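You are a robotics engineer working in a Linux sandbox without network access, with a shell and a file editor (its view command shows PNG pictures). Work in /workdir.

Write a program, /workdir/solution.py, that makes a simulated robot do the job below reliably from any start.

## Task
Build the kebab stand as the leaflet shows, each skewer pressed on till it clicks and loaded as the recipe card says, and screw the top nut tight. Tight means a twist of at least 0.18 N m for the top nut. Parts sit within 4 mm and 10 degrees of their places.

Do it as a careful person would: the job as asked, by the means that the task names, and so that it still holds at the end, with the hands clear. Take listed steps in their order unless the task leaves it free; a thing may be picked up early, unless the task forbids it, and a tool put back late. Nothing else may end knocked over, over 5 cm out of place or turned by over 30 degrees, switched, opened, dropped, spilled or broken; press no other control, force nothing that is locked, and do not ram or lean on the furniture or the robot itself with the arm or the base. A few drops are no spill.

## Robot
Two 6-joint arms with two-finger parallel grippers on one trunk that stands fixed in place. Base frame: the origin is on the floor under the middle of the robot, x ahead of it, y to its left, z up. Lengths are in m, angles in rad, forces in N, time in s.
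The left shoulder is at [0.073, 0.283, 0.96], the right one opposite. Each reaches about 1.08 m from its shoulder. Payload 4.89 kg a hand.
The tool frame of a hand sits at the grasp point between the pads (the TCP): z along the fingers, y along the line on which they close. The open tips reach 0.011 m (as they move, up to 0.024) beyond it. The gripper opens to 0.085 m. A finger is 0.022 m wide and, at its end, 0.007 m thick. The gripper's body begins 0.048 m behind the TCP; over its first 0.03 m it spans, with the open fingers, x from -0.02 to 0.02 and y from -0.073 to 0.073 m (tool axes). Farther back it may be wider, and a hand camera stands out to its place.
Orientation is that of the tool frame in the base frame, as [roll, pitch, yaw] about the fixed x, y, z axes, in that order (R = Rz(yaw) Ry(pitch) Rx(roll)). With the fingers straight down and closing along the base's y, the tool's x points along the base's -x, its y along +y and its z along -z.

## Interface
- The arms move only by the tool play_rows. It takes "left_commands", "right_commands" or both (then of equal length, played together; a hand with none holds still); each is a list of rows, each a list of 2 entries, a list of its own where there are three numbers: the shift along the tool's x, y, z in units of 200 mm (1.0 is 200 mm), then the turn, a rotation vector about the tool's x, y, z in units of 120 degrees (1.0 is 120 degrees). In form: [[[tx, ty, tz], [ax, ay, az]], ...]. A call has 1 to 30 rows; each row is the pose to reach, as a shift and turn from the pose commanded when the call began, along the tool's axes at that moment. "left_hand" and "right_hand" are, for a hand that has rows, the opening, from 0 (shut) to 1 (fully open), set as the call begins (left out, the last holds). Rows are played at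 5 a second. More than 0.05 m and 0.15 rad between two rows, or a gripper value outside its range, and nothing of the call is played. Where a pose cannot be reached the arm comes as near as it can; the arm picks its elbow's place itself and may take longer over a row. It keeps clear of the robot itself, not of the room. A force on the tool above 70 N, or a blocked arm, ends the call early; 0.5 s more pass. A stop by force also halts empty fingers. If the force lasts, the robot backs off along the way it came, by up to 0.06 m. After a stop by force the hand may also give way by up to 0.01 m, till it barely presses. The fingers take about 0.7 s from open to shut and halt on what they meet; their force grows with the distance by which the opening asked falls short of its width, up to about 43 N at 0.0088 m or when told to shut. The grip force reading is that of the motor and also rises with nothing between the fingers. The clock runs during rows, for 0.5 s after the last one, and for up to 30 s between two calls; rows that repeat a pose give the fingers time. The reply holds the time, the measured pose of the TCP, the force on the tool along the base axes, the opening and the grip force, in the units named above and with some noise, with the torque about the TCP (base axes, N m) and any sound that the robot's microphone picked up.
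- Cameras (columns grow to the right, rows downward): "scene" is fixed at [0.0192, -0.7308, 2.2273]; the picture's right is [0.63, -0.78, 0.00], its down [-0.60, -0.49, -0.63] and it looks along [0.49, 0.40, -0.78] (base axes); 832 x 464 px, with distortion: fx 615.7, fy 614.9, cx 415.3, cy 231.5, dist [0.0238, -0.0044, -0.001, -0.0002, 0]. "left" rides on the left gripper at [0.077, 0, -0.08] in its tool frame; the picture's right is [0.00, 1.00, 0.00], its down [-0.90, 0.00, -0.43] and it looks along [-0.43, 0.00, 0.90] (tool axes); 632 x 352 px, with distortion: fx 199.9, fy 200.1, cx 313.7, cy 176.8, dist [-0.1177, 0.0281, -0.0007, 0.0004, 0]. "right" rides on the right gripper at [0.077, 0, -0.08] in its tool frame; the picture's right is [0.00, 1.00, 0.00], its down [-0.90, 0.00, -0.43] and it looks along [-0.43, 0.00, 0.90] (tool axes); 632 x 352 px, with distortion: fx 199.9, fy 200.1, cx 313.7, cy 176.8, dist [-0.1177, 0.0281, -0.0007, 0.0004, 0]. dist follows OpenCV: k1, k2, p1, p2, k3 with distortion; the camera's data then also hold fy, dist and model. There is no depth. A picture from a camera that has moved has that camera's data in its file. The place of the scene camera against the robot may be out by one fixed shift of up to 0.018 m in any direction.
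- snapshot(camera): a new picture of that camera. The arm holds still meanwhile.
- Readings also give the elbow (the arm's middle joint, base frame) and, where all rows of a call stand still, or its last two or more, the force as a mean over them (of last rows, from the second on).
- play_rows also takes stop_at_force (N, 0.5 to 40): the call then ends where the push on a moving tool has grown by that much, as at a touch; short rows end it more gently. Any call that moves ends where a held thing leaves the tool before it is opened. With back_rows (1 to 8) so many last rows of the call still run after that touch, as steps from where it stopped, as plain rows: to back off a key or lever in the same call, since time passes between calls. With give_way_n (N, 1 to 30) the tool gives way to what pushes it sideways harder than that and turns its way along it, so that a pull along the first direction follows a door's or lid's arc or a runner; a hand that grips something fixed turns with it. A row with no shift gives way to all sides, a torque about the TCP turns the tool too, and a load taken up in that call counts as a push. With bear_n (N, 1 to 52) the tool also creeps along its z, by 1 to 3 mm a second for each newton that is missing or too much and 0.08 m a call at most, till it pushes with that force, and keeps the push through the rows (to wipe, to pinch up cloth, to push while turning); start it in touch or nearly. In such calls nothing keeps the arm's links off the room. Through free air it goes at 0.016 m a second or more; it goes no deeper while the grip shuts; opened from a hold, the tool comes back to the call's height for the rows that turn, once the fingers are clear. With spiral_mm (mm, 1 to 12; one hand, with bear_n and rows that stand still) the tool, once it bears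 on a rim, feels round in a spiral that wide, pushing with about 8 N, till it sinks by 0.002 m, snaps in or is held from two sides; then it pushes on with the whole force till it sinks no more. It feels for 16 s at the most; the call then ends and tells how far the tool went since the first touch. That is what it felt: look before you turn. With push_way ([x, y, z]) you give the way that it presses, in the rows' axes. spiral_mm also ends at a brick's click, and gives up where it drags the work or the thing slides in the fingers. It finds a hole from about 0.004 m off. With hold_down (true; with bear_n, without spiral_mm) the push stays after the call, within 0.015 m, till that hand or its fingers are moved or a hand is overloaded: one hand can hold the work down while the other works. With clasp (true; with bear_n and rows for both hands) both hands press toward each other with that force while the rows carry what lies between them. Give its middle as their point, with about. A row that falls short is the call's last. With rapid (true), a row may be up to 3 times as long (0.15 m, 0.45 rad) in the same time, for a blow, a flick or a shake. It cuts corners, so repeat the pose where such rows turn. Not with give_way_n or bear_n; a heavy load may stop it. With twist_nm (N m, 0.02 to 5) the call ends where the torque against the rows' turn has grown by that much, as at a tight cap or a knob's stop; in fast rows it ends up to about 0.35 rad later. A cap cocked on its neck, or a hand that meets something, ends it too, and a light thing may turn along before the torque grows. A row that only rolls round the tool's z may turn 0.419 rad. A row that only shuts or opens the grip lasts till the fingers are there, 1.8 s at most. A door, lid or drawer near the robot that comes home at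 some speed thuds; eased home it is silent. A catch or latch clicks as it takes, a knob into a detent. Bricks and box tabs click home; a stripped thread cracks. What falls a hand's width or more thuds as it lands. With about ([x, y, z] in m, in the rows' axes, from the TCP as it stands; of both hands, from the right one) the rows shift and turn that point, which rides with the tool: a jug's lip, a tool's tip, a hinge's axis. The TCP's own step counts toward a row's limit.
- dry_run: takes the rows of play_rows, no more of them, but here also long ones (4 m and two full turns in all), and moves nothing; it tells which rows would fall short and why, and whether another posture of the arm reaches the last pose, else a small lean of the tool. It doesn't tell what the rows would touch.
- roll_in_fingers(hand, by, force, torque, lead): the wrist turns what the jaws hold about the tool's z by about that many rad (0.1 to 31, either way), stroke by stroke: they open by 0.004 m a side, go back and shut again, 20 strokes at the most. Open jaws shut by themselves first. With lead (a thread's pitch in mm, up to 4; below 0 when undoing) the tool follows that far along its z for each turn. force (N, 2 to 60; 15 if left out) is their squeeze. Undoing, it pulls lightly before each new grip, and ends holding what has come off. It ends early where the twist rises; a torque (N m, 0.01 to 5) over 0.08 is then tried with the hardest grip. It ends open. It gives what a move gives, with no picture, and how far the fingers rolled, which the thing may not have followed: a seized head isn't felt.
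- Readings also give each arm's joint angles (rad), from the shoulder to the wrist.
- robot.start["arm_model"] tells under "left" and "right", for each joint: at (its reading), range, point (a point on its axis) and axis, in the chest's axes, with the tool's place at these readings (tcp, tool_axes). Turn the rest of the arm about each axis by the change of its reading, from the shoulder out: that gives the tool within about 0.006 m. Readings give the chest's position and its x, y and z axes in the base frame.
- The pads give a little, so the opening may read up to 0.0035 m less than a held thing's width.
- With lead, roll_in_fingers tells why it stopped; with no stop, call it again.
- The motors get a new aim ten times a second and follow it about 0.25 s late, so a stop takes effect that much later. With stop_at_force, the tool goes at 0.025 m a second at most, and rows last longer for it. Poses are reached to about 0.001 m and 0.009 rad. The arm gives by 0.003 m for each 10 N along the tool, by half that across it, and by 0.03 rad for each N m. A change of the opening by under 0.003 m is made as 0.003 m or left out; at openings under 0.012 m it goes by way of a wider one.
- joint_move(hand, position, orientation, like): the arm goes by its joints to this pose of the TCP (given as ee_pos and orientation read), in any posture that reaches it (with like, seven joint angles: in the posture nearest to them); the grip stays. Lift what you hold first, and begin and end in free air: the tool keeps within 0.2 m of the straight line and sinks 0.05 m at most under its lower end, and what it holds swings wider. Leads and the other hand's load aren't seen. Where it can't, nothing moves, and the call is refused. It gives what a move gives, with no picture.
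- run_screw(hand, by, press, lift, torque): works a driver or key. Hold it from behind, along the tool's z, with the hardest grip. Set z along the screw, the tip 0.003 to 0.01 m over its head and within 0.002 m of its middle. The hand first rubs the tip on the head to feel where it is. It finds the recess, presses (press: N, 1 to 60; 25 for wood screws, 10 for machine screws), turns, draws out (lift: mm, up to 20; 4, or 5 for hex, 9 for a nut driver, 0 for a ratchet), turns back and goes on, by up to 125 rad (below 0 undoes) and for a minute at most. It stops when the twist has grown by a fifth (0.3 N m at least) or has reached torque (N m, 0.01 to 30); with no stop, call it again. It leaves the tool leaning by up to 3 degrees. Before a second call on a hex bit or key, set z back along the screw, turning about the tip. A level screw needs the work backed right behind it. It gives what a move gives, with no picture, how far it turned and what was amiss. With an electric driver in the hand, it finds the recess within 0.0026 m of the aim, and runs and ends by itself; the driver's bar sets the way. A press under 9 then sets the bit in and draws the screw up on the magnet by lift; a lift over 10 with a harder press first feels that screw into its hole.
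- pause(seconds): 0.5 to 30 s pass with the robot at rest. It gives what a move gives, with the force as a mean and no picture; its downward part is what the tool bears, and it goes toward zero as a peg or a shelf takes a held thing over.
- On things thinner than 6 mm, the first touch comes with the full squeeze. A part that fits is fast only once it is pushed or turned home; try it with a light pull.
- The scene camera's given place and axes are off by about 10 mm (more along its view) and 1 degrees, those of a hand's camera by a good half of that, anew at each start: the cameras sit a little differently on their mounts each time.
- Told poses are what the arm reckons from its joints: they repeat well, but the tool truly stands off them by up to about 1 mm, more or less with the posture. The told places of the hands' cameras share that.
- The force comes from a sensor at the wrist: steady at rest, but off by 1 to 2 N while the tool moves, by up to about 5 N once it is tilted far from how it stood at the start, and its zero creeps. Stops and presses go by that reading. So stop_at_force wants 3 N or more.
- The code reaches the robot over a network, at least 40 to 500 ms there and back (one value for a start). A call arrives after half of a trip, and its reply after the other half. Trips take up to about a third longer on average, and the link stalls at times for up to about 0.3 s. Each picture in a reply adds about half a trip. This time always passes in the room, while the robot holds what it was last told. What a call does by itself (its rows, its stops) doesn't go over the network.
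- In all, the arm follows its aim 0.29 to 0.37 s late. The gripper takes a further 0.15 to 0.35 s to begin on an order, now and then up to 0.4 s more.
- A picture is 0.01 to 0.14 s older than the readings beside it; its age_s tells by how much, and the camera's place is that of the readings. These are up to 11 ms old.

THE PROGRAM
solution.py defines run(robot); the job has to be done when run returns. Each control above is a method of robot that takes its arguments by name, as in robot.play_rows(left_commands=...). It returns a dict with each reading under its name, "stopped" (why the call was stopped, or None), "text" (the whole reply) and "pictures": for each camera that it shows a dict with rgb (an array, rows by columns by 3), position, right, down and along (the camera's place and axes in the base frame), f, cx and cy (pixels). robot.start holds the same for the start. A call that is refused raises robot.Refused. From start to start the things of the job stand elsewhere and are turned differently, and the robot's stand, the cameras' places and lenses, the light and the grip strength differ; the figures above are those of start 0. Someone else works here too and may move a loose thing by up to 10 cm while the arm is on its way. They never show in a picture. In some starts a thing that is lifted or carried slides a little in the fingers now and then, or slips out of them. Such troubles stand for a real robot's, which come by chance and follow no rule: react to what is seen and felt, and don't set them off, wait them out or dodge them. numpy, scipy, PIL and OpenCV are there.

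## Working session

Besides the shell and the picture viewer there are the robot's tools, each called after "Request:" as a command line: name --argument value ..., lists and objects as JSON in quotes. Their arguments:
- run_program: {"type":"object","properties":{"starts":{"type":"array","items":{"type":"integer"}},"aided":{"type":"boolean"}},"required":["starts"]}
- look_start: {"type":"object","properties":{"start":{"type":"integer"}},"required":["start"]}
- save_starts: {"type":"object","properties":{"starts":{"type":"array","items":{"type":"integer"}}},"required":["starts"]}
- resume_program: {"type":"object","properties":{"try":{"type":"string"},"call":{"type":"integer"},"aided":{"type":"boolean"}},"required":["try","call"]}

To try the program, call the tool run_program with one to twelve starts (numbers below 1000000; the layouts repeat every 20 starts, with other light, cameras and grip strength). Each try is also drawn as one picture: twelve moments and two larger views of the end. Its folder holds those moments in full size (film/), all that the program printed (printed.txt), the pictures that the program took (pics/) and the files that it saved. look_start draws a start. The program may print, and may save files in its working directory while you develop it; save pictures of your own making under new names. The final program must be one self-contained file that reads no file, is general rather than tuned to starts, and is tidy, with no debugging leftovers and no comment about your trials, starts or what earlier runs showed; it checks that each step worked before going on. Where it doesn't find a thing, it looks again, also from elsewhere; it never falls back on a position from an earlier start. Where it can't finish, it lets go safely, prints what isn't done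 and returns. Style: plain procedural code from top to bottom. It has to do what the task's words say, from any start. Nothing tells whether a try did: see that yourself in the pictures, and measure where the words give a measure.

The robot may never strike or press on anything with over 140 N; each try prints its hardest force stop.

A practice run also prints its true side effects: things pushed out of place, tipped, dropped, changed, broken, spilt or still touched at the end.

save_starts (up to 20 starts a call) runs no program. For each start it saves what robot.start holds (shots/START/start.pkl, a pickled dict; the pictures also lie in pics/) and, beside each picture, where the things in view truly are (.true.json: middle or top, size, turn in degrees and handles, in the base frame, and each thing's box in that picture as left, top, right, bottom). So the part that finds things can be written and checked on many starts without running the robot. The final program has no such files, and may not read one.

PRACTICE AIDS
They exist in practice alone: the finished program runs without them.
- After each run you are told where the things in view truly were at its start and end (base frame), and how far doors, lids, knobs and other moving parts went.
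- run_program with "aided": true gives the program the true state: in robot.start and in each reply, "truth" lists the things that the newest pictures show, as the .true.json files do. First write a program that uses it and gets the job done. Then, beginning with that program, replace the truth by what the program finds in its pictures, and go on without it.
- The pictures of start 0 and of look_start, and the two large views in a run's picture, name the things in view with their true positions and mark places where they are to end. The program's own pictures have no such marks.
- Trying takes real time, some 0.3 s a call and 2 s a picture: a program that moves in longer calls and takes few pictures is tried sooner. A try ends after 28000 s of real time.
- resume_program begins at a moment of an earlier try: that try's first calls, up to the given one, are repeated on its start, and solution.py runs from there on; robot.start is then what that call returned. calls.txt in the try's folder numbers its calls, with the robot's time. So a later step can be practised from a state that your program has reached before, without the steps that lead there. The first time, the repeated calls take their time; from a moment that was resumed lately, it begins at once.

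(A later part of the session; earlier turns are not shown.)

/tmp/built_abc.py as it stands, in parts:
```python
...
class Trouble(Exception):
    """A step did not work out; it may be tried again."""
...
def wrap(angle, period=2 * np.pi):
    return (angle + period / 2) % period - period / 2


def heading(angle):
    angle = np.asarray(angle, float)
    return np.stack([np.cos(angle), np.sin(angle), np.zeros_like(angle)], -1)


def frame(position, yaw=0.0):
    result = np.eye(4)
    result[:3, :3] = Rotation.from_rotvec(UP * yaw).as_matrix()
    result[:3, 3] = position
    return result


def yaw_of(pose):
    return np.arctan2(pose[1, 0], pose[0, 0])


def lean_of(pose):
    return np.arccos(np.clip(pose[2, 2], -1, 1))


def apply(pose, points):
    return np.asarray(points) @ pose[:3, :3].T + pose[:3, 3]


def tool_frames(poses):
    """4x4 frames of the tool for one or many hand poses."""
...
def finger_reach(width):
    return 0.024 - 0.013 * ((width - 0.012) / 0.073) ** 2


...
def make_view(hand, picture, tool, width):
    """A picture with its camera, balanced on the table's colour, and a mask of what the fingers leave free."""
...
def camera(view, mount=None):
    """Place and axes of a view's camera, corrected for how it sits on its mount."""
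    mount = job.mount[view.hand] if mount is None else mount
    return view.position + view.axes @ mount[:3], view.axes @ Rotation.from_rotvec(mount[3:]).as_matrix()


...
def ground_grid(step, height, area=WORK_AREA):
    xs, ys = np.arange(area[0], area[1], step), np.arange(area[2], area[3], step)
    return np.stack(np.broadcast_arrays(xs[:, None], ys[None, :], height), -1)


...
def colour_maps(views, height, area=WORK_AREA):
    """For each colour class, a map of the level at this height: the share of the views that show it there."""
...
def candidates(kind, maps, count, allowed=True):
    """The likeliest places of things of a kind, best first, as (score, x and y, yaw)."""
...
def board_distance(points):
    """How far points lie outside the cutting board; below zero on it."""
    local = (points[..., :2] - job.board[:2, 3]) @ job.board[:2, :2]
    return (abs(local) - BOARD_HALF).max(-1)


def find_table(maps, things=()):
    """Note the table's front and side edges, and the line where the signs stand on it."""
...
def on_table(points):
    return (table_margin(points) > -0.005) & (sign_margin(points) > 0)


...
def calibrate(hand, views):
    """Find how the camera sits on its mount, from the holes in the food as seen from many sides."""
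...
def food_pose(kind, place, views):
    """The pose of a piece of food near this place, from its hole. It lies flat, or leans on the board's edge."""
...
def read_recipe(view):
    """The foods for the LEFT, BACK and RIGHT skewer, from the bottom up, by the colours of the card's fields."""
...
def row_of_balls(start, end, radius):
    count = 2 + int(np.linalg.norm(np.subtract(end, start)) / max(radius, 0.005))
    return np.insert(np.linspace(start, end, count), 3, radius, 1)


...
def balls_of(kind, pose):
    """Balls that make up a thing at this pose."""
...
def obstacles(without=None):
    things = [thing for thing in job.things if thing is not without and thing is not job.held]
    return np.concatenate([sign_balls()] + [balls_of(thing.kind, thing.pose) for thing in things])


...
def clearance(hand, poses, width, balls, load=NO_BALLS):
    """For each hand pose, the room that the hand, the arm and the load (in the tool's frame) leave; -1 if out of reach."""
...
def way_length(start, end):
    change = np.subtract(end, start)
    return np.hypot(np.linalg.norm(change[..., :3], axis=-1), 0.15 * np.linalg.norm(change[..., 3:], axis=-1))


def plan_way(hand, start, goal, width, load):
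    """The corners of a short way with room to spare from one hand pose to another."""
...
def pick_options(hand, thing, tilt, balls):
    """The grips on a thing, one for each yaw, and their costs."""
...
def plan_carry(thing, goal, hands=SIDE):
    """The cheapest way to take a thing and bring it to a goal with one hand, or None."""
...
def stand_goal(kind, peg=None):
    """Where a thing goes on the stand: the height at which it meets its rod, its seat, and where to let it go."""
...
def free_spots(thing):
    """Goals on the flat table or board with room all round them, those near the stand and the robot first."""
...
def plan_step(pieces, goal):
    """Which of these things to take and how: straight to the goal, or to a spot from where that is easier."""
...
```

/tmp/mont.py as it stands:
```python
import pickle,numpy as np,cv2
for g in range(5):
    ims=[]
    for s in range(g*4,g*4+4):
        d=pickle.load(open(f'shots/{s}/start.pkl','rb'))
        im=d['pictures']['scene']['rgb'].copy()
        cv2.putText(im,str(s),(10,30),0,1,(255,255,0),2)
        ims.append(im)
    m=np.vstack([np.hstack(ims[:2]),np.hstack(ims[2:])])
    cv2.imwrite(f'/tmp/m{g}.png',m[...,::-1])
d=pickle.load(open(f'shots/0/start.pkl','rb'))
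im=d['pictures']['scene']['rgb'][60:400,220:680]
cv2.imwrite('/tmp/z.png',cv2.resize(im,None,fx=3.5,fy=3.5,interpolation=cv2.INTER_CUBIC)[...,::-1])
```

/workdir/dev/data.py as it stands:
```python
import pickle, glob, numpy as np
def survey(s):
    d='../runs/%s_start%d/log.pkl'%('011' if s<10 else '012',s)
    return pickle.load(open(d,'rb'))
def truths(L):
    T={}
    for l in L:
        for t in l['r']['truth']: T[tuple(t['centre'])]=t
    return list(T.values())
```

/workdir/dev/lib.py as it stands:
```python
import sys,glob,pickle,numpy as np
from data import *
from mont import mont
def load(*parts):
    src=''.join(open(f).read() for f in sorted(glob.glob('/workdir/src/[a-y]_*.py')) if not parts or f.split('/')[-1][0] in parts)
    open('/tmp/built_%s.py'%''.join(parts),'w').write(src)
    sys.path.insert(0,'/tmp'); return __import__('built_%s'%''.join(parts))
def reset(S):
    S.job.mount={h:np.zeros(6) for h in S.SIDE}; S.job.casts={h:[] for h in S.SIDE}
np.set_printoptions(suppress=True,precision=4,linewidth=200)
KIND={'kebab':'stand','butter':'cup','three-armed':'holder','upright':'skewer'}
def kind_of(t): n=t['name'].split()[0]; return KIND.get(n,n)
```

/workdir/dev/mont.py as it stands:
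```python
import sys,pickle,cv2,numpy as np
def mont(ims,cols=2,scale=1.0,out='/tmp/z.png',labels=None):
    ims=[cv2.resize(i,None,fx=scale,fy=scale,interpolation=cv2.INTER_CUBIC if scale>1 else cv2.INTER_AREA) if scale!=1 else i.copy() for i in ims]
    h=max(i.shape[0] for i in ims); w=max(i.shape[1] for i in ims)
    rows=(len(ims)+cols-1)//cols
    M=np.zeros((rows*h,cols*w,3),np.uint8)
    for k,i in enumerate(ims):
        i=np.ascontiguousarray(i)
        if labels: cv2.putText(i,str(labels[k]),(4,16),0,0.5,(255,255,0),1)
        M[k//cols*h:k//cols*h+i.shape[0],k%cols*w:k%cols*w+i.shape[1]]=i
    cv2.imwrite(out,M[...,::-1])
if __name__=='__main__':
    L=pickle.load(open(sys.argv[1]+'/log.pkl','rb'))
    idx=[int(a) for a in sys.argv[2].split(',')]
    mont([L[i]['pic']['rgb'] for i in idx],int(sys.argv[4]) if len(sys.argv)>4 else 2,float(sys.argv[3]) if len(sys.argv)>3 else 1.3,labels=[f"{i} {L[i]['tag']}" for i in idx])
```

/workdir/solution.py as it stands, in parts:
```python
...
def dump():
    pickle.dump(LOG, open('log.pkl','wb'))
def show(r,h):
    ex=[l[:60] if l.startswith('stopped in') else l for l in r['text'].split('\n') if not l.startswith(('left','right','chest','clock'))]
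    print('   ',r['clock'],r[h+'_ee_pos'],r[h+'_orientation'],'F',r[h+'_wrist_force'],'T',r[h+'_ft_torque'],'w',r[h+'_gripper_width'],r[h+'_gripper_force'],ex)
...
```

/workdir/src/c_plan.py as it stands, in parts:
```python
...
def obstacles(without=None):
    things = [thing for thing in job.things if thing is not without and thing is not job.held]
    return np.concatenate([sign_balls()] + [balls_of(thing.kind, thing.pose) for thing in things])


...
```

```bash
cd /workdir; cat > src/d_move.py <<'E'


# ---------------------------------------------------------------- moving

def note(reply):
    """Keep the newest readings."""
    for hand, side in SIDE.items():
        tool = frame(reply[f"{hand}_ee_pos"])
        tool[:3, :3] = Rotation.from_euler("xyz", reply[f"{hand}_orientation"]).as_matrix()
        joints = reply[f"{hand}_joint angles"]
        rolled = side * (joints[6] - joints[0])
        yaw = rolled + wrap(np.arctan2(-tool[0, 1], tool[1, 1]) - rolled)
        job.tool[hand], job.width[hand] = tool, reply[f"{hand}_gripper_width"]
        job.pose[hand] = np.array([*tool[:3, 3], yaw, np.arctan2(-tool[2, 0], -tool[2, 2])])
    job.reply = reply


def play(hand, tools, **options):
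    """Send the tool through these frames. Tells whether a touch or a twist has ended the call early."""
    steps = np.linalg.inv(job.tool[hand]) @ tools
    turns = Rotation.from_matrix(steps[:, :3, :3]).as_rotvec() / np.radians(120)
    rows = np.stack([steps[:, :3, 3] / 0.2, turns], 1).round(6).tolist()
    note(job.robot.play_rows(**{f"{hand}_commands": rows}, **options))
    stopped = job.reply["stopped"]
    if stopped and "left the tool" in stopped:
        kind, job.held = job.held.kind if job.held else "thing", None
        raise Trouble(f"the {kind} slipped out of the {hand} hand")
    if stopped and not options.keys() & {"stop_at_force", "twist_nm", "bear_n"}:
        raise Trouble(f"the {hand} arm was stopped: {stopped}")
    return bool(stopped)


def eased(count):
    """The shares of a way that rows have covered if they start and end softly, and one row at rest."""
    share = np.append(np.arange(1, count + 1) / count, 1.0)
    return share ** 2 * (3 - 2 * share)


def move(hand, goal):
    """Go straight to a hand pose."""
    change = goal - job.pose[hand]
    count = 2 + int(max(np.linalg.norm(change[:3]) / 0.03, np.linalg.norm(change[3:]) / 0.09))
    legs = 1 + count // 27
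    for end in np.linspace(job.pose[hand], goal, legs + 1)[1:]:
        start = job.pose[hand]
        play(hand, tool_frames(start + np.outer(eased(1 + count // legs), end - start)))
    if way_length(job.pose[hand], goal) > 0.012:
        raise Trouble(f"the {hand} hand did not get where it was sent")


def shift(hand, offset):
    """Move the hand by this much without turning it."""
    shares = eased(1 + int(np.linalg.norm(offset) / 0.015))
    play(hand, np.array([frame(share * np.asarray(offset)) for share in shares]) @ job.tool[hand])


def lower(hand, depth, step, force=4):
    """Lower the hand by this much, in rows of this length. Tells whether it touched something on the way."""
    depths = np.linspace(0, depth, min(2 + int(abs(depth) / step), 30))[1:]
    return play(hand, np.array([frame(-down * UP) for down in depths]) @ job.tool[hand], stop_at_force=force)


def set_opening(hand, width):
    play(hand, job.tool[hand][None], **{f"{hand}_hand": min(width / 0.085, 1.0)})


def downward(hand):
    """The way straight down, in the tool's axes."""
    return (-job.tool[hand][2, :3]).tolist()


def travel(hand, goal):
    """Take a clear way to a hand pose; the other hand goes out of the way first."""
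    if hand != job.hand:
        travel(job.hand, PARKED[job.hand])
        job.hand = hand
    load = balls_of(job.held.kind, job.grasp) if job.held else NO_BALLS
    for corner in plan_way(hand, job.pose[hand], goal, job.width[hand], load):
        move(hand, corner)


def look(hand):
    return make_view(hand, job.robot.snapshot(camera=hand)["pictures"][hand], job.tool[hand], job.width[hand])
E
cat > src/e_survey.py <<'E'


# ---------------------------------------------------------------- looking over the table

SURVEY = {
    "right": [(0.68, -0.52, 1.03, 0, 0), (0.80, -0.50, 1.02, 1.5, 0), (0.78, -0.32, 1.0, 0, 0),
              (0.82, -0.22, 1.01, -1.5, 0), (0.72, 0.02, 0.98, -1.9, -0.1), (0.72, 0.02, 1.0, -0.9, 0),
              (0.70, -0.12, 1.03, 0, 0.1), (0.72, 0.05, 0.98, 0, 0.35), (0.72, 0.05, 0.98, 1.2, 0),
              (0.74, 0.05, 0.98, 2.2, -0.1), (0.78, 0.05, 0.98, 3.0, -0.5)],
    "left": [(0.68, 0.42, 1.03, 0, 0), (0.74, 0.28, 1.0, 0.9, 0), (0.76, 0.25, 0.98, 1.9, -0.1),
             (0.76, 0.05, 1.0, 0, 0), (0.76, 0.22, 0.98, -1.2, 0), (0.78, 0.22, 0.98, -2.2, -0.1),
             (0.84, 0.22, 0.98, -3.0, -0.5)],
}
OTHER_PLACES = [(0, 0, 0, 0, 0), (-0.04, 0.05, 0.01, 0.2, -0.1), (-0.02, -0.05, 0.02, -0.2, 0.1)]
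CARD_VIEWS = [(0.78, 0.15, 1.02, 0, 0.75), (0.72, 0.25, 1.04, 0, 0.7), (0.72, 0.02, 1.04, 0, 0.7)]
TURNS = {"stand": np.radians([-4, -2, 0, 2, 4]), "board": np.radians([-3, -1.5, 0, 1.5, 3]),
         "holder": np.radians([-4, 0, 4]), "nut": np.radians(np.arange(-30, 30, 6))}


def new_thing(kind, pose):
    return SimpleNamespace(kind=kind, pose=pose, placed=False, peg=None)


def loose(kind):
    return [thing for thing in job.things if thing.kind == kind and not thing.placed]


def steep_views(views, place):
    offsets = [camera(view)[0] - place for view in views]
    steepness = np.array([offset[2] / np.linalg.norm(offset) for offset in offsets])
    return [view for view, steep in zip(views, steepness) if steep > min(0.78, steepness.max() - 0.1)]


def move_stand(pose):
    """Note where the stand is now, with all that is on it."""
    change = pose @ np.linalg.inv(job.stand.pose)
    for thing in job.things:
        if thing.placed:
            thing.pose = change @ thing.pose


def survey():
    """Look over the whole table with both hands, each time from other places, and note where everything is."""
    views = []
    for hand in sorted(SIDE, key=lambda hand: hand != job.hand):
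        set_opening(hand, 0.085)
        poses = np.add(SURVEY[hand], OTHER_PLACES[job.surveys % len(OTHER_PLACES)])
        for pose in poses[clearance(hand, poses, 0.085, obstacles()) > 0.01]:
            travel(hand, pose)
            views.append(look(hand))
    job.surveys += 1
    for hand in SIDE.keys() - job.calibrated:
        calibrate(hand, [view for view in views if view.hand == hand])
        job.calibrated.add(hand)
    take_stock(views)


def take_stock(views):
    high, low = colour_maps(views, 0.76), colour_maps(views, 0.743)
    _, place, yaw = candidates("board", low, 1)[0]
    job.board = measure("board", frame([*place, TABLE], yaw), views, 0.012, TURNS["board"])[0]
    find_table(low)
    allowed = on_table(high["grid"])

    _, place, yaw = candidates("stand", high, 1, allowed)[0]
    pose, share = measure("stand", frame([*place, TABLE], yaw), steep_views(views, [*place, TABLE]), 0.01, TURNS["stand"])
    if share < 0.4:
        raise Trouble("the stand is not to be seen")
    move_stand(pose)
    job.things = [job.stand] + [thing for thing in job.things if thing.placed and thing is not job.stand]
    allowed &= np.linalg.norm(high["grid"][..., :2] - pose[:2, 3], axis=-1) > SIZE["stand"][0] + 0.01

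    _, place, yaw = candidates("rack", high, 1, allowed)[0]
    rack = new_thing("rack", frame([*place, TABLE], yaw))
    guesses = [("skewer", rack.pose @ frame([slot, 0, RACK_FLOOR - TABLE])) for slot in (-0.05, 0, 0.05)]
    for kind in POST_PARTS:
        if not any(thing.kind == kind for thing in job.things):
            for _, place, yaw in candidates(kind, low if kind == "holder" else high, 3, allowed):
                guesses.append((kind, frame([*place, BOARD if board_distance(place) < 0 else TABLE], yaw)))
    for kind, pose in guesses:
        pose, share = measure(kind, pose, steep_views(views, pose[:3, 3]), 0.008, TURNS.get(kind, (0.0,)))
        if share > 0.5 and (kind == "skewer" or not loose(kind)):
            job.things.append(new_thing(kind, pose))
    for kind in FOODS:
        job.things += [new_thing(kind, food_pose(kind, place, views))
                       for score, place, _ in candidates(kind, high, 4, allowed) if score > 0.4]
    job.things.append(rack)
    find_table(low, job.things)


def learn_recipe():
    job.card_looks += 1
    travel("left", np.array(CARD_VIEWS[(job.card_looks - 1) % len(CARD_VIEWS)], float))
    job.recipe = read_recipe(look("left"))
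E
cat > src/f_steps.py <<'E'


# ---------------------------------------------------------------- taking and putting down

SEARCH = 0.0015 * np.concatenate([np.zeros((1, 3)), heading(np.radians([0, 180, 90, 270])),
                                  1.7 * heading(np.radians([45, 225, 135, 315]))])[:, :2]


def held_pose(hand):
    return job.tool[hand] @ job.grasp


def carrying_pose(place, height, yaw, tilt):
    """The hand pose that brings the underside of the held thing to this place and height."""
    pose = np.array([0, 0, 0, yaw, tilt], float)
    pose[:3] = np.append(place, height) - (tool_frames(pose) @ job.grasp)[:3, 3]
    return pose


def bring_to(hand, place, height):
    """Shift the hand till the underside of the held thing is at this place and height."""
    for _ in range(3):
        miss = np.append(place, height) - held_pose(hand)[:3, 3]
        if np.linalg.norm(miss * [1, 1, 0.3]) < 0.0004:
            break
        shift(hand, miss)


def take(thing, plan):
    hand, kind = plan.hand, thing.kind
    _, _, width, hold = GRIP[kind]
    travel(hand, plan.grip + [0, 0, HOVER, 0, 0])
    set_opening(hand, width + PLAY)
    pose, share = measure(kind, thing.pose, [look(hand)], 0.008, TURNS.get(kind, (0.0,)), obstacles(thing))
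    if share < 0.4:
        raise Trouble(f"the {kind} is no longer where it was")
    grip = plan.grip + [*(pose - thing.pose)[:3, 3], wrap(yaw_of(pose) - yaw_of(thing.pose)), 0]
    thing.pose = pose
    move(hand, grip + [0, 0, HOVER - 0.01, 0, 0])
    if lower(hand, job.pose[hand][2] - grip[2], 0.004):
        raise Trouble(f"the fingers met something on their way to the {kind}")
    if np.linalg.norm(grip[:3] - job.pose[hand][:3]) > 0.0008:
        shift(hand, grip[:3] - job.pose[hand][:3])
    set_opening(hand, hold)
    if abs(job.width[hand] - width) > 0.004 or job.reply[f"{hand}_gripper_force"] < 2:
        raise Trouble(f"the fingers have not got the {kind}")
    thing.pose = measure(kind, thing.pose, [look(hand)], 0.004, TURNS.get(kind, (0.0,)), obstacles(thing))[0]
    job.held, job.grasp = thing, np.linalg.inv(job.tool[hand]) @ thing.pose
    shift(hand, (0.035 if kind == "skewer" else HOVER) * UP)
    look(hand)


def let_go(hand, pose):
    """Open the fingers a little, note where the thing will come to rest, and lift the hand off it."""
    thing = job.held
    set_opening(hand, GRIP[thing.kind][2] + PLAY)
    thing.pose, job.held = pose, None
    return thing


def put_down(plan):
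    """Set the held thing on a free spot."""
    hand, goal = plan.hand, plan.goal
    travel(hand, carrying_pose(goal.place, goal.seat + 0.04, plan.yaw, plan.tilt))
    look(hand)
    lower(hand, 0.026, 0.005) or lower(hand, 0.022, 0.0015, force=3)
    pose = held_pose(hand)
    let_go(hand, frame([*apply(pose, [0, 0, SIZE[job.held.kind][1] / 2])[:2], goal.seat], yaw_of(pose)))
    shift(hand, HOVER * UP)


# ---------------------------------------------------------------- putting things on the stand

def check_stand(view):
    """Measure the stand anew in this view."""
    blockers = [balls_of(thing.kind, thing.pose) for thing in job.things if thing not in (job.stand, job.held)]
    if job.held:
        blockers.append(balls_of(job.held.kind, held_pose(view.hand)))
    pose, share = measure("stand", job.stand.pose, [view], 0.006, TURNS["stand"], np.concatenate(blockers))
    if share < 0.4:
        raise Trouble("the stand is no longer where it was")
    move_stand(pose)


def thread(plan):
    """Bring the held thing over its rod or peg, and lower it on to it till it may be let go."""
    hand, kind = plan.hand, job.held.kind
    travel(hand, carrying_pose(plan.goal.place, plan.goal.entry + 0.015, plan.yaw, plan.tilt))
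    view = look(hand)
    check_stand(view)
    goal = stand_goal(kind, plan.goal.peg)
    if kind == "holder":
        turn = wrap(goal.yaw - yaw_of(held_pose(hand)), 2 * np.pi / 3)
        move(hand, carrying_pose(goal.place, goal.entry + 0.008, job.pose[hand][3] + turn, plan.tilt))
    for offset in SEARCH:
        bring_to(hand, goal.place + offset, goal.entry + 0.004)
        touched = lower(hand, 0.018, 0.0015)
        if held_pose(hand)[2, 3] < goal.entry - (0.003 if kind == "nut" else 0.006):
            break
        shift(hand, 0.004 * UP)
    else:
        raise Trouble(f"the {kind} does not go on")
    if kind in FOODS:
        touched = touched or lower(hand, held_pose(hand)[2, 3] - plan.release, 0.005)
    elif not touched:
        touched = lower(hand, held_pose(hand)[2, 3] - goal.seat - 0.004, 0.003) or lower(hand, 0.009, 0.0015)
    return goal, touched


def leave_on_stand(hand, goal):
    """Let go of the held thing, and rise over it and its rod."""
    thing = let_go(hand, frame([*goal.place, goal.seat], yaw_of(held_pose(hand))))
    thing.placed, thing.peg = True, goal.peg
    top = max(goal.entry, goal.seat + SIZE[thing.kind][1])
    rise = top + 0.036 - job.pose[hand][2]
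    shift(hand, rise * UP)
    return thing


def press_home(hand, skewer):
    """Press on the skewer's point with the end of a finger till it clicks."""
    set_opening(hand, 0.0)
    point = apply(skewer.pose, [0, 0, SIZE["skewer"][1] + 0.006])
    for _ in range(2):
        shift(hand, point - apply(job.tool[hand], [0, 0.0035, finger_reach(0.0)]))
    look(hand)
    lower(hand, 0.012, 0.0015)
    for force in (15, 25, 35, 45):
        play(hand, np.array([job.tool[hand]] * 6), bear_n=force, push_way=downward(hand))
        if "snap" in str(job.reply.get("heard")):
            break
    else:
        raise Trouble("the skewer has not clicked")
    shift(hand, 0.025 * UP)
    set_opening(hand, 0.04)


def turned_poses(pose, axis, angles):
    """A hand pose turned about the upright line through this point."""
    poses = np.tile(pose, (len(angles), 1))
    poses[:, :3] = axis + Rotation.from_rotvec(np.outer(angles, UP)).apply(pose[:3] - axis)
    poses[:, 3] += angles
    return poses


def screw_tight(hand):
    """Run the held nut down its thread in strokes of whole flats, then pull it tight."""
    width = GRIP["nut"][2]
    axis, balls = held_pose(hand)[:3, 3], obstacles()
    angles = np.arange(-12, 13) * STROKE / 4
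    free = clearance(hand, turned_poses(job.pose[hand], axis, angles), width + PLAY, balls) > 0.002
    back = min(np.argmin(np.append(free[13:], False)) // 4, 2) * STROKE
    ahead = np.clip(np.argmin(np.append(free[11::-1], False)) // 4, 1, 3) * STROKE
    back = min(back, np.pi - ahead)
    home, stroke, turned = job.pose[hand].copy(), ahead, 0.0
    while True:
        angles = -np.linspace(0, stroke, 2 + int(stroke / 0.12))[1:]
        poses = turned_poses(home, axis, angles + stroke - ahead)
        poses[:, 2] -= (turned - angles) * THREAD_PITCH / (2 * np.pi)
        if play(hand, tool_frames(poses), twist_nm=0.1):
            break
        turned, stroke = turned + stroke, back + ahead
        if turned > 20 * np.pi:
            raise Trouble("the nut turns without getting tight")
        set_opening(hand, width + PLAY)
        poses = turned_poses(home, axis, np.linspace(-ahead, back, 2 + int(stroke / 0.13))[1:])
        poses[:, 2] -= turned * THREAD_PITCH / (2 * np.pi)
        play(hand, tool_frames(np.concatenate([poses, poses[-1:]])))
        set_opening(hand, 0.0)
    set_opening(hand, width + PLAY)
    set_opening(hand, 0.0)
    play(hand, np.array([job.tool[hand]] * 6), bear_n=12, push_way=downward(hand))
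    poses = turned_poses(job.pose[hand], axis, -np.linspace(0, 0.3, 21)[1:])
    if not play(hand, tool_frames(poses), twist_nm=0.26):
        raise Trouble("the nut does not get tight")


def fit_on(kind, peg=None):
    """Put one thing of this kind in its place on the stand."""
    while True:
        if not loose(kind):
            raise Trouble(f"no {kind} is to be seen")
        plan, thing = plan_step(loose(kind), stand_goal(kind, peg))
        take(thing, plan)
        if plan.goal.on_stand:
            break
        put_down(plan)
    goal, touched = thread(plan)
    if kind == "nut":
        screw_tight(plan.hand)
    leave_on_stand(plan.hand, goal)
    if kind == "skewer":
        press_home(plan.hand, thing)
    check_stand(look(plan.hand))


def clear_behind_stand():
    """Bring out the pieces that the loaded skewers would keep the hands from."""
    pegs = [stand_goal("skewer", peg).place for peg in range(3)]
    loaded = np.concatenate([row_of_balls((*place, TABLE), (*place, COLLAR_TOP), 0.024) for place in pegs])
    for thing in [thing for kind in FOODS for thing in loose(kind)]:
        balls = np.concatenate([obstacles(thing), loaded])
        if any(np.sum(pick_options(hand, thing, tilt, balls)[1] < 1.5) > 1 for tilt in TILTS for hand in SIDE):
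            continue
        plan = next(filter(None, (plan_carry(thing, spot) for spot in free_spots(thing)[:10])), None)
        if plan:
            take(thing, plan)
            put_down(plan)


# ---------------------------------------------------------------- the job

def back_off():
    """Let go of what the hand holds, and lift it clear."""
    hand = job.hand
    job.held = None
    set_opening(hand, min(job.width[hand] + PLAY, 0.085))
    shift(hand, 0.05 * UP)


def persist(step, *arguments):
    """Do a step; after a trouble, look over the table again and try once more."""
    for attempt in range(5):
        try:
            if attempt:
                back_off()
                if step is not survey:
                    survey()
            return step(*arguments)
        except Trouble as trouble:
            print(f"Trouble: {trouble}.")
    raise Trouble("giving up")


def prepare(robot):
    chest = np.array(robot.start["chest position"])
    job.robot, job.hand, job.held = robot, "left", None
    job.shoulder = {hand: chest + robot.start["arm_model"][hand]["point"][0] for hand in SIDE}
    job.tool, job.pose, job.width = {}, {}, {}
    job.mount, job.casts = {hand: np.zeros(6) for hand in SIDE}, {hand: [] for hand in SIDE}
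    job.calibrated, job.surveys, job.card_looks = set(), 0, 0
    job.board, job.signs = frame([0, 0, TABLE]), ground_grid(CELL, TABLE)[-1]
    job.stand = SimpleNamespace(kind="stand", pose=frame([0, 0, TABLE]), placed=True, peg=None)
    job.things = []
    note(robot.start)


def run(robot):
    prepare(robot)
    try:
        travel("right", PARKED["right"])
        persist(survey)
        persist(learn_recipe)
        persist(clear_behind_stand)
        for peg in range(3):
            persist(fit_on, "skewer", peg)
        for layer in zip(*job.recipe):
            for peg, kind in enumerate(layer):
                persist(fit_on, kind, peg)
        for kind in POST_PARTS:
            persist(fit_on, kind)
    except Trouble as trouble:
        print(trouble)
        back_off()
    travel(job.hand, PARKED[job.hand])
E
python3 - <<'E'
p='/workdir/src/e_survey.py'; s=open(p).read()
s=s.replace('''    for thing in job.things:
        if thing.placed:
            thing.pose = change @ thing.pose
''','''    for thing in job.things:
        if thing.placed:
            thing.pose = change @ thing.pose
    job.stand.pose = pose
''')
open(p,'w').write(s)
p='/workdir/src/f_steps.py'; s=open(p).read()
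s=s.replace("for thing in job.things if thing not in (job.stand, job.held)]","for thing in job.things\n                if thing is not job.stand and thing is not job.held]")
open(p,'w').write(s)
E
cat > dev/tail.py <<'E'


# ======================================================================= DEV ONLY
import pickle as _pk, time as _tm, functools as _ft
np.set_printoptions(suppress=True, precision=4, linewidth=220)
_D = SimpleNamespace(n=0, truth={}, views=0, t0=_tm.time(), last=None, ctx='', lastview=None)
_KIND = {'kebab': 'stand', 'butter': 'cup', 'three-armed': 'holder', 'upright': 'skewer'}
def _kind(t):
    n = t['name'].split()[0]; return _KIND.get(n, n)
class _Proxy:
    def __init__(s, robot): s.robot = robot; s.start = robot.start; s.Refused = robot.Refused
    def __getattr__(s, name):
        def call(**kw):
            _D.n += 1
            r = getattr(s.robot, name)(**kw)
            if name == 'snapshot': _D.last = r
            else:
                h = 'left' if 'left_commands' in kw else 'right'
                ex = {k: (np.round(v, 3) if k != 'push_way' else '') for k, v in kw.items() if not k.endswith('commands')}
                if ex or r['stopped'] or r.get('heard'):
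                    print('  #%d t%.0f %s' % (_D.n, r['clock'], h[0]), ' '.join('%s=%s' % (k.split('_')[-1 if k.endswith('hand') else 0], v) for k, v in ex.items()), np.array(r[h + '_ee_pos']), 'F', r[h + '_wrist_force'], 'Tz', r[h + '_ft_torque'][2], 'w', r[h + '_gripper_width'], r[h + '_gripper_force'],
                          ('STOP ' + r['stopped'].split(':', 1)[-1][:38]) if r['stopped'] else '', r.get('heard') or '')
            return r
        return call
def _true_base(t):
    k = _kind(t); c = np.array(t['centre']); a = np.radians(t['yaw'])
    if k == 'stand': c -= 0.0295 * heading(a)
    if k == 'holder': c -= 0.013 * heading(a + np.pi / 2); a += np.pi / 2
    return c, a
def _err(kind, pose):
    tr = [t for t in (_D.last or {}).get('truth', []) if _kind(t) == kind]
    if not tr: return 'no truth'
    mid = apply(pose, [0, 0, SIZE[kind][1] / 2]); t = min(tr, key=lambda t: np.linalg.norm(_true_base(t)[0] - mid)); c, a = _true_base(t)
    return 'err %s%s tilt %s' % (((mid - c) * 1000).round(1), ' yaw %.1f' % np.degrees(wrap(yaw_of(pose) - a, 2 * np.pi / 3)) if kind in ('stand', 'holder') else '', t['tilt'])
def _state():
    return {k: v for k, v in vars(job).items() if k not in ('robot', 'reply')}
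_look = look
def look(hand):
    import sys
    pic = job.robot.snapshot(camera=hand)["pictures"][hand]
    view = make_view(hand, pic, job.tool[hand], job.width[hand]); _D.views += 1
    ctx = sys._getframe(1).f_code.co_name
    _pk.dump(dict(n=_D.n, ctx=ctx, hand=hand, pic=dict(pic), tool=job.tool[hand], width=job.width[hand], truth=_D.last.get('truth'), job=_state()), open('v%04d.pk' % _D.n, 'wb'))
    if job.held: print('  #%d held %s in %s:' % (_D.n, job.held.kind, ctx), _err(job.held.kind, held_pose(hand)))
    return view
_measure = measure
def measure(kind, pose, views, *a, **k):
    p, q = _measure(kind, pose, views, *a, **k)
    if len(views) == 1 and _D.ctx != 'take_stock': print('  #%d measure %s q%.2f moved %s %.1f' % (_D.n, kind, q, ((p - pose)[:3, 3] * 1000).round(1), np.degrees(wrap(yaw_of(p) - yaw_of(pose)))), _err(kind, p))
    return p, q
def _wrap(name, show=lambda *a: ''):
    f = globals()[name]
    def g(*a, **k):
        if name in ('fit_on', 'clear_behind_stand'): _pk.dump(_state(), open('s%04d.pk' % _D.n, 'wb'))
        print('#%d real %.0f %s' % (_D.n, _tm.time() - _D.t0, name.upper()), show(*a)); _D.ctx = name
        r = f(*a, **k); _D.ctx = ''
        if name == 'take_stock': print('   mount', job.mount, '\n   ', ' '.join('%s%s%s' % (t.kind[:3], t.pose[:2, 3].round(3), '/' * (lean_of(t.pose) > 0.1)) for t in job.things if not t.placed or t is job.stand))
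        return r
    globals()[name] = g
for _n in ('survey', 'take_stock', 'clear_behind_stand', 'screw_tight', 'back_off'): _wrap(_n)
_wrap('fit_on', lambda *a: a)
_wrap('take', lambda t, p: '%s %s %s tilt %.0f yaw %.0f -> %.0f %s rel %.3f cost %.1f' % (t.kind, t.pose[:3, 3].round(3), p.hand, np.degrees(p.tilt), np.degrees(p.grip[3]), np.degrees(p.yaw), 'stand' if p.goal.on_stand else p.goal.place, p.release, p.cost))
_run = run
def run(robot):
    _run(_Proxy(robot)); print('END real %.0f' % (_tm.time() - _D.t0), 'sim', job.reply['clock'])
E
cat > build.sh <<'E'
#!/bin/bash
# usage: build.sh [dev [extra.py]]
cd /workdir; cat src/[a-y]_*.py > solution.py
if [ "$1" = dev ]; then cat dev/tail.py >> solution.py; [ -n "$2" ] && cat dev/$2 >> solution.py; fi
python3 -c "import ast;ast.parse(open('/workdir/solution.py').read())" && wc -l solution.py
E
chmod +x build.sh; ./build.sh dev; cd dev; cat > v6.py <<'E'
from lib import *
S=load(); J=S.job
for s in [int(a) for a in sys.argv[1:]]:
    st=pickle.load(open('../shots/%d/start.pkl'%s,'rb')); S.prepare(S.SimpleNamespace(start=st)); L=survey(s)
    print(J.pose)
    for h in S.SIDE:
        for o in S.OTHER_PLACES: print(S.clearance(h,np.add(S.SURVEY[h],o),0.085,S.obstacles()).round(2))
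        print(S.plan_way(h,J.pose[h],S.PARKED[h],0.085,S.NO_BALLS))
    V=[S.make_view(l['cam'],l['pic'],l['T'],0.085) for l in L]; J.mount=pickle.load(open('/tmp/mount%d.pkl'%s,'rb'))[0]
    S.take_stock(V); print(sorted(t.kind[:3] for t in J.things))
    S.take=lambda t,p: print('take',t.kind,t.pose[:3,3],p.hand,p.tilt,p.goal.place); S.put_down=lambda p:None
    S.clear_behind_stand()
E
python3 v6.py 0 5
```

```text
1382 solution.py
{'right': array([ 0.5267, -0.1912,  1.0658,  0.0006,  0.002 ]), 'left': array([0.6789, 0.3437, 1.0706, 0.0006, 0.002 ])}
[0.21 0.2  0.19 0.2  0.18 0.19 0.21 0.18 0.18 0.18 0.17]
[0.21 0.21 0.2  0.2  0.19 0.2  0.21 0.19 0.19 0.19 0.17]
[0.22 0.21 0.2  0.21 0.19 0.2  0.22 0.18 0.19 0.19 0.19]
[[ 0.5  -0.5   1.05  0.    0.  ]]
[0.21 0.19 0.18 0.19 0.18 0.18 0.17]
[0.21 0.2  0.19 0.2  0.19 0.19 0.17]
[ 0.22  0.2   0.19  0.2   0.19  0.19 -1.  ]
[[0.5  0.5  1.05 0.   0.  ]]
['cor', 'cor', 'cor', 'cou', 'cou', 'cou', 'cup', 'hol', 'nut', 'oni', 'oni', 'oni', 'rac', 'ske', 'ske', 'ske', 'sta', 'tom', 'tom', 'tom']
take courgette [ 1.039 -0.06   0.74 ] right -0.6806784082777885 [0.7 0. ]
{'right': array([ 0.5463, -0.2336,  1.0871, -0.0036, -0.    ]), 'left': array([ 0.5524,  0.3083,  1.0716, -0.0066,  0.002 ])}
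[0.21 0.2  0.19 0.2  0.18 0.19 0.21 0.18 0.18 0.18 0.17]
[0.21 0.21 0.2  0.2  0.19 0.2  0.21 0.19 0.19 0.19 0.17]
[0.22 0.21 0.2  0.21 0.19 0.2  0.22 0.18 0.19 0.19 0.19]
[[ 0.5  -0.5   1.05  0.    0.  ]]
[0.21 0.19 0.18 0.19 0.18 0.18 0.17]
[0.21 0.2  0.19 0.2  0.19 0.19 0.17]
[ 0.22  0.2   0.19  0.2   0.19  0.19 -1.  ]
[[0.5  0.5  1.05 0.   0.  ]]
['cor', 'cor', 'cor', 'cou', 'cou', 'cou', 'cup', 'hol', 'nut', 'oni', 'oni', 'oni', 'rac', 'ske', 'ske', 'ske', 'sta', 'tom', 'tom', 'tom']
take onion [ 0.9834 -0.0306  0.74  ] right -0.4363323129985824 [0.76 0.1 ]
```

Request:
run_program --starts '[10,15,0,4]' --aided true

```text
start 10: the program crashed; ended at 102 s after 42 calls; force stops 0; side effects: none; picture: runs/013_start10/film.png
truly, at the start (base frame, m): kebab stand middle [0.79, -0.05, 0.826], turned -90.0 degrees; corn wheel middle [0.669, 0.131, 0.761], turned 28.0 degrees; onion round middle [0.929, 0.049, 0.748], turned 144.0 degrees; courgette round middle [0.969, 0.274, 0.749], turned -19.0 degrees; tomato chunk middle [0.883, 0.496, 0.751], turned 77.0 degrees; courgette round middle [0.868, 0.345, 0.757], turned -114.0 degrees; tomato chunk middle [0.82, 0.183, 0.759], turned 13.0 degrees; corn wheel middle [0.634, 0.029, 0.753], turned 21.0 degrees; onion round middle [0.742, 0.28, 0.756], turned 89.0 degrees; onion round middle [0.693, 0.398, 0.753], turned 10.0 degrees; courgette round middle [0.801, 0.111, 0.755], turned 19.0 degrees; tomato chunk middle [0.804, 0.433, 0.751], turned -27.0 degrees; corn wheel middle [0.664, 0.253, 0.761], turned -164.0 degrees; three-armed holder middle [0.852, -0.359, 0.749], turned -25.0 degrees; butter cup middle [0.779, -0.531, 0.751], turned -178.0 degrees; upright skewer middle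 [0.692, -0.215, 0.811], turned -85.0 degrees
truly, at the end (base frame, m): kebab stand middle [0.79, -0.05, 0.826], turned -90.0 degrees; corn wheel middle [0.669, 0.131, 0.761], turned 28.0 degrees; onion round middle [0.929, 0.049, 0.748], turned 144.0 degrees; courgette round middle [0.969, 0.274, 0.749], turned -19.0 degrees; tomato chunk middle [0.883, 0.496, 0.751], turned 77.0 degrees; courgette round middle [0.868, 0.345, 0.757], turned -114.0 degrees; tomato chunk middle [0.82, 0.183, 0.759], turned 13.0 degrees; corn wheel middle [0.634, 0.029, 0.753], turned 21.0 degrees; onion round middle [0.742, 0.28, 0.756], turned 89.0 degrees; courgette round middle [0.801, 0.111, 0.755], turned 19.0 degrees; tomato chunk middle [0.804, 0.433, 0.751], turned -27.0 degrees; corn wheel middle [0.664, 0.253, 0.761], turned -164.0 degrees; three-armed holder middle [0.852, -0.359, 0.749], turned -25.0 degrees; butter cup middle [0.779, -0.531, 0.751], turned -178.0 degrees; upright skewer middle [0.692, -0.215, 0.811], turned -85.0 degrees; upright skewer middle [0.697, -0.265, 0.811], turned -85.0 degrees
#2 real 6 SURVEY 
  #3 t8 r hand=1.0 [ 0.4996 -0.4999  1.0502] F [0.0, -0.1, -0.2] Tz 0.0 w 0.0852 0.1  
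  #26 t60 l hand=1.0 [0.4994 0.4994 1.05  ] F [0.1, -0.2, 0.3] Tz 0.01 w 0.0852 0.0  
#42 real 98 TAKE_STOCK 
Traceback (most recent call last):
  File "solution.py", line 1382, in run
    _run(_Proxy(robot)); print('END real %.0f' % (_tm.time() - _D.t0), 'sim', job.reply['clock'])
    ~~~~^^^^^^^^^^^^^^^
  File "solution.py", line 1304, in run
    persist(survey)
    ~~~~~~~^^^^^^^^
  File "solution.py", line 1281, in persist
    return step(*arguments)
  File "solution.py", line 1373, in g
    r = f(*a, **k); _D.ctx = ''
  File "solution.py", line 1012, in survey
    take_stock(views)
    ~~~~~~~~~~^^^^^^^
  File "solution.py", line 1374, in g
    if name == 'take_stock': print('   mount', job.mount, '\n   ', ' '.join('%s%s%s' % (t.kind[:3], t.pose[:2, 3].round(3), '/' * (lean_of(t.pose) > 0.1)) for t in job.things if not t.placed or t is job.stand))
                                                                   ~~~~~~~~^^^^^^^^^^^^^^^^^^^^^^^^^^^^^^^^^^^^^^^^^^^^^^^^^^^^^^^^^^^^^^^^^^^^^^^^^^^^^^^^^^^^^^^^^^^^^^^^^^^^^^^^^^^^^^^^^^^^^^^^^^^^^^^^^^^^^^
  File "solution.py", line 1374, in <genexpr>
    if name == 'take_stock': print('   mount', job.mount, '\n   ', ' '.join('%s%s%s' % (t.kind[:3], t.pose[:2, 3].round(3), '/' * (lean_of(t.pose) > 0.1)) for t in job.things if not t.placed or t is job.stand))
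                                                                                                                            ~~~~^~~~~~~~~~~~~~~~~~~~~~~~~
TypeError: can't multiply sequence by non-int of type 'numpy.bool'

start 15: the program crashed; ended at 105 s after 42 calls; force stops 0; side effects: none; picture: runs/013_start15/film.png
truly, at the start (base frame, m): kebab stand middle [0.891, -0.166, 0.826], turned 171.0 degrees; corn wheel middle [0.705, 0.331, 0.753], turned 130.0 degrees; onion round middle [0.81, -0.009, 0.748], turned -54.0 degrees; courgette round middle [0.949, 0.06, 0.757], turned -48.0 degrees; tomato chunk middle [0.878, 0.349, 0.751], turned 91.0 degrees; courgette round middle [0.89, -0.013, 0.749], turned 97.0 degrees; tomato chunk middle [0.685, 0.251, 0.757], turned 15.0 degrees; corn wheel middle [0.705, -0.078, 0.753], turned -41.0 degrees; onion round middle [0.715, 0.016, 0.753], turned -50.0 degrees; onion round middle [0.793, 0.34, 0.748], turned 76.0 degrees; courgette round middle [1.041, 0.265, 0.749], turned -96.0 degrees; tomato chunk middle [1.055, 0.342, 0.751], turned 151.0 degrees; corn wheel middle [0.868, 0.279, 0.761], turned 85.0 degrees; three-armed holder middle [0.864, -0.397, 0.749], turned 116.0 degrees; butter cup middle [0.836, -0.52, 0.751], turned 46.0 degrees; upright skewer middle [0.714, -0.308, 0.811], turned -95.0 degrees
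truly, at the end (base frame, m): kebab stand middle [0.891, -0.166, 0.826], turned 171.0 degrees; corn wheel middle [0.705, 0.331, 0.753], turned 130.0 degrees; onion round middle [0.81, -0.009, 0.748], turned -54.0 degrees; courgette round middle [0.949, 0.06, 0.757], turned -48.0 degrees; tomato chunk middle [0.878, 0.349, 0.751], turned 91.0 degrees; courgette round middle [0.89, -0.013, 0.749], turned 97.0 degrees; tomato chunk middle [0.685, 0.251, 0.757], turned 15.0 degrees; corn wheel middle [0.705, -0.078, 0.753], turned -41.0 degrees; onion round middle [0.715, 0.016, 0.753], turned -50.0 degrees; onion round middle [0.793, 0.34, 0.748], turned 76.0 degrees; courgette round middle [1.041, 0.265, 0.749], turned -96.0 degrees; tomato chunk middle [1.055, 0.342, 0.751], turned 151.0 degrees; corn wheel middle [0.868, 0.279, 0.761], turned 85.0 degrees; three-armed holder middle [0.864, -0.397, 0.749], turned 116.0 degrees; butter cup middle [0.836, -0.52, 0.751], turned 46.0 degrees; upright skewer middle [0.714, -0.308, 0.811], turned -95.0 degrees
#2 real 5 SURVEY 
  #3 t9 r hand=1.0 [ 0.5002 -0.5001  1.05  ] F [-0.2, -0.3, 0.3] Tz 0.0 w 0.0851 0.0  
  #26 t61 l hand=1.0 [0.4996 0.5001 1.0502] F [0.4, -0.1, -0.5] Tz -0.01 w 0.0851 0.2  
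#42 real 96 TAKE_STOCK 
Traceback (most recent call last):
  File "solution.py", line 1382, in run
    _run(_Proxy(robot)); print('END real %.0f' % (_tm.time() - _D.t0), 'sim', job.reply['clock'])
    ~~~~^^^^^^^^^^^^^^^
  File "solution.py", line 1304, in run
    persist(survey)
    ~~~~~~~^^^^^^^^
  File "solution.py", line 1281, in persist
    return step(*arguments)
  File "solution.py", line 1373, in g
    r = f(*a, **k); _D.ctx = ''
  File "solution.py", line 1012, in survey
    take_stock(views)
    ~~~~~~~~~~^^^^^^^
  File "solution.py", line 1374, in g
    if name == 'take_stock': print('   mount', job.mount, '\n   ', ' '.join('%s%s%s' % (t.kind[:3], t.pose[:2, 3].round(3), '/' * (lean_of(t.pose) > 0.1)) for t in job.things if not t.placed or t is job.stand))
                                                                   ~~~~~~~~^^^^^^^^^^^^^^^^^^^^^^^^^^^^^^^^^^^^^^^^^^^^^^^^^^^^^^^^^^^^^^^^^^^^^^^^^^^^^^^^^^^^^^^^^^^^^^^^^^^^^^^^^^^^^^^^^^^^^^^^^^^^^^^^^^^^^^
  File "solution.py", line 1374, in <genexpr>
    if name == 'take_stock': print('   mount', job.mount, '\n   ', ' '.join('%s%s%s' % (t.kind[:3], t.pose[:2, 3].round(3), '/' * (lean_of(t.pose) > 0.1)) for t in job.things if not t.placed or t is job.stand))
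                                                                                                                            ~~~~^~~~~~~~~~~~~~~~~~~~~~~~~
TypeError: can't multiply sequence by non-int of type 'numpy.bool'

start 0: the program crashed; ended at 100 s after 42 calls; force stops 0; side effects: none; picture: runs/013_start0/film.png
truly, at the start (base frame, m): kebab stand middle [0.847, -0.027, 0.826], turned -91.0 degrees; corn wheel middle [0.694, 0.452, 0.753], turned 173.0 degrees; onion round middle [0.675, 0.08, 0.748], turned -133.0 degrees; courgette round middle [0.725, 0.339, 0.755], turned 138.0 degrees; tomato chunk middle [0.993, 0.124, 0.759], turned -79.0 degrees; courgette round middle [1.038, -0.06, 0.749], turned -23.0 degrees; tomato chunk middle [0.8, 0.451, 0.751], turned 34.0 degrees; corn wheel middle [0.724, 0.234, 0.76], turned 81.0 degrees; onion round middle [0.903, 0.184, 0.756], turned 77.0 degrees; onion round middle [0.847, 0.339, 0.756], turned 48.0 degrees; courgette round middle [0.984, 0.366, 0.757], turned 34.0 degrees; tomato chunk middle [1.013, 0.242, 0.759], turned 85.0 degrees; corn wheel middle [0.803, 0.182, 0.761], turned 148.0 degrees; three-armed holder middle [0.914, -0.288, 0.749], turned 106.0 degrees; butter cup middle [0.943, -0.452, 0.751], turned 15.0 degrees; upright skewer middle [0.723, -0.228, 0.811], turned -90.0 degrees
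truly, at the end (base frame, m): kebab stand middle [0.847, -0.027, 0.826], turned -91.0 degrees; corn wheel middle [0.694, 0.452, 0.753], turned 173.0 degrees; onion round middle [0.675, 0.08, 0.748], turned -133.0 degrees; courgette round middle [0.725, 0.339, 0.755], turned 138.0 degrees; tomato chunk middle [0.993, 0.124, 0.759], turned -79.0 degrees; courgette round middle [1.038, -0.06, 0.749], turned -23.0 degrees; tomato chunk middle [0.8, 0.451, 0.751], turned 34.0 degrees; corn wheel middle [0.724, 0.234, 0.76], turned 81.0 degrees; onion round middle [0.903, 0.184, 0.756], turned 77.0 degrees; onion round middle [0.847, 0.339, 0.756], turned 48.0 degrees; courgette round middle [0.984, 0.366, 0.757], turned 34.0 degrees; tomato chunk middle [1.013, 0.242, 0.759], turned 85.0 degrees; corn wheel middle [0.803, 0.182, 0.761], turned 148.0 degrees; three-armed holder middle [0.914, -0.288, 0.749], turned 106.0 degrees; butter cup middle [0.943, -0.452, 0.751], turned 15.0 degrees; upright skewer middle [0.723, -0.228, 0.811], turned -90.0 degrees
#2 real 5 SURVEY 
  #3 t8 r hand=1.0 [ 0.5    -0.5     1.0498] F [0.0, 0.1, -0.2] Tz 0.01 w 0.0853 0.1  
  #26 t58 l hand=1.0 [0.5003 0.4997 1.0498] F [-0.4, 0.6, 0.4] Tz -0.04 w 0.0853 0.1  
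#42 real 91 TAKE_STOCK 
Traceback (most recent call last):
  File "solution.py", line 1382, in run
    _run(_Proxy(robot)); print('END real %.0f' % (_tm.time() - _D.t0), 'sim', job.reply['clock'])
    ~~~~^^^^^^^^^^^^^^^
  File "solution.py", line 1304, in run
    persist(survey)
    ~~~~~~~^^^^^^^^
  File "solution.py", line 1281, in persist
    return step(*arguments)
  File "solution.py", line 1373, in g
    r = f(*a, **k); _D.ctx = ''
  File "solution.py", line 1012, in survey
    take_stock(views)
    ~~~~~~~~~~^^^^^^^
  File "solution.py", line 1374, in g
    if name == 'take_stock': print('   mount', job.mount, '\n   ', ' '.join('%s%s%s' % (t.kind[:3], t.pose[:2, 3].round(3), '/' * (lean_of(t.pose) > 0.1)) for t in job.things if not t.placed or t is job.stand))
                                                                   ~~~~~~~~^^^^^^^^^^^^^^^^^^^^^^^^^^^^^^^^^^^^^^^^^^^^^^^^^^^^^^^^^^^^^^^^^^^^^^^^^^^^^^^^^^^^^^^^^^^^^^^^^^^^^^^^^^^^^^^^^^^^^^^^^^^^^^^^^^^^^^
  File "solution.py", line 1374, in <genexpr>
    if name == 'take_stock': print('   mount', job.mount, '\n   ', ' '.join('%s%s%s' % (t.kind[:3], t.pose[:2, 3].round(3), '/' * (lean_of(t.pose) > 0.1)) for t in job.things if not t.placed or t is job.stand))
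                                                                                                                            ~~~~^~~~~~~~~~~~~~~~~~~~~~~~~
TypeError: can't multiply sequence by non-int of type 'numpy.bool'

start 4: the program crashed; ended at 88 s after 42 calls; force stops 0; side effects: none; picture: runs/013_start4/film.png
truly, at the start (base frame, m): kebab stand middle [0.777, -0.019, 0.826], turned -5.0 degrees; corn wheel middle [0.57, 0.02, 0.753], turned 116.0 degrees; onion round middle [0.785, 0.489, 0.748], turned 90.0 degrees; courgette round middle [0.855, 0.277, 0.757], turned -109.0 degrees; tomato chunk middle [0.763, 0.272, 0.759], turned 111.0 degrees; courgette round middle [0.724, 0.188, 0.757], turned -115.0 degrees; tomato chunk middle [0.953, 0.19, 0.751], turned -134.0 degrees; corn wheel middle [0.6, 0.352, 0.761], turned -100.0 degrees; onion round middle [0.574, 0.214, 0.756], turned -91.0 degrees; onion round middle [0.602, 0.273, 0.756], turned 94.0 degrees; courgette round middle [0.753, 0.372, 0.757], turned 98.0 degrees; tomato chunk middle [0.963, 0.365, 0.751], turned -35.0 degrees; corn wheel middle [0.706, 0.491, 0.753], turned -111.0 degrees; three-armed holder middle [0.797, -0.211, 0.749], turned 111.0 degrees; butter cup middle [0.868, -0.357, 0.751], turned -49.0 degrees; upright skewer middle [0.608, -0.182, 0.811], turned -67.0 degrees
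truly, at the end (base frame, m): kebab stand middle [0.777, -0.019, 0.826], turned -5.0 degrees; corn wheel middle [0.57, 0.02, 0.753], turned 116.0 degrees; onion round middle [0.785, 0.489, 0.748], turned 90.0 degrees; courgette round middle [0.855, 0.277, 0.757], turned -109.0 degrees; tomato chunk middle [0.763, 0.272, 0.759], turned 111.0 degrees; courgette round middle [0.724, 0.188, 0.757], turned -115.0 degrees; tomato chunk middle [0.953, 0.19, 0.751], turned -134.0 degrees; corn wheel middle [0.6, 0.352, 0.761], turned -100.0 degrees; onion round middle [0.574, 0.214, 0.756], turned -91.0 degrees; onion round middle [0.602, 0.273, 0.756], turned 94.0 degrees; courgette round middle [0.753, 0.372, 0.757], turned 98.0 degrees; tomato chunk middle [0.963, 0.365, 0.751], turned -35.0 degrees; corn wheel middle [0.706, 0.491, 0.753], turned -111.0 degrees; three-armed holder middle [0.797, -0.211, 0.749], turned 111.0 degrees; butter cup middle [0.868, -0.357, 0.751], turned -49.0 degrees; upright skewer middle [0.608, -0.182, 0.811], turned -67.0 degrees
#2 real 5 SURVEY 
  #3 t8 r hand=1.0 [ 0.4998 -0.4995  1.0499] F [-0.1, -0.6, -0.4] Tz 0.0 w 0.0853 0.0  
  #26 t51 l hand=1.0 [0.4998 0.5002 1.05  ] F [0.0, -0.6, -0.2] Tz 0.0 w 0.0853 0.0  
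#42 real 82 TAKE_STOCK 
Traceback (most recent call last):
  File "solution.py", line 1382, in run
    _run(_Proxy(robot)); print('END real %.0f' % (_tm.time() - _D.t0), 'sim', job.reply['clock'])
    ~~~~^^^^^^^^^^^^^^^
  File "solution.py", line 1304, in run
    persist(survey)
    ~~~~~~~^^^^^^^^
  File "solution.py", line 1281, in persist
    return step(*arguments)
  File "solution.py", line 1373, in g
    r = f(*a, **k); _D.ctx = ''
  File "solution.py", line 1012, in survey
    take_stock(views)
    ~~~~~~~~~~^^^^^^^
  File "solution.py", line 1374, in g
    if name == 'take_stock': print('   mount', job.mount, '\n   ', ' '.join('%s%s%s' % (t.kind[:3], t.pose[:2, 3].round(3), '/' * (lean_of(t.pose) > 0.1)) for t in job.things if not t.placed or t is job.stand))
                                                                   ~~~~~~~~^^^^^^^^^^^^^^^^^^^^^^^^^^^^^^^^^^^^^^^^^^^^^^^^^^^^^^^^^^^^^^^^^^^^^^^^^^^^^^^^^^^^^^^^^^^^^^^^^^^^^^^^^^^^^^^^^^^^^^^^^^^^^^^^^^^^^^
  File "solution.py", line 1374, in <genexpr>
    if name == 'take_stock': print('   mount', job.mount, '\n   ', ' '.join('%s%s%s' % (t.kind[:3], t.pose[:2, 3].round(3), '/' * (lean_of(t.pose) > 0.1)) for t in job.things if not t.placed or t is job.stand))
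                                                                                                                            ~~~~^~~~~~~~~~~~~~~~~~~~~~~~~
TypeError: can't multiply sequence by non-int of type 'numpy.bool'
```

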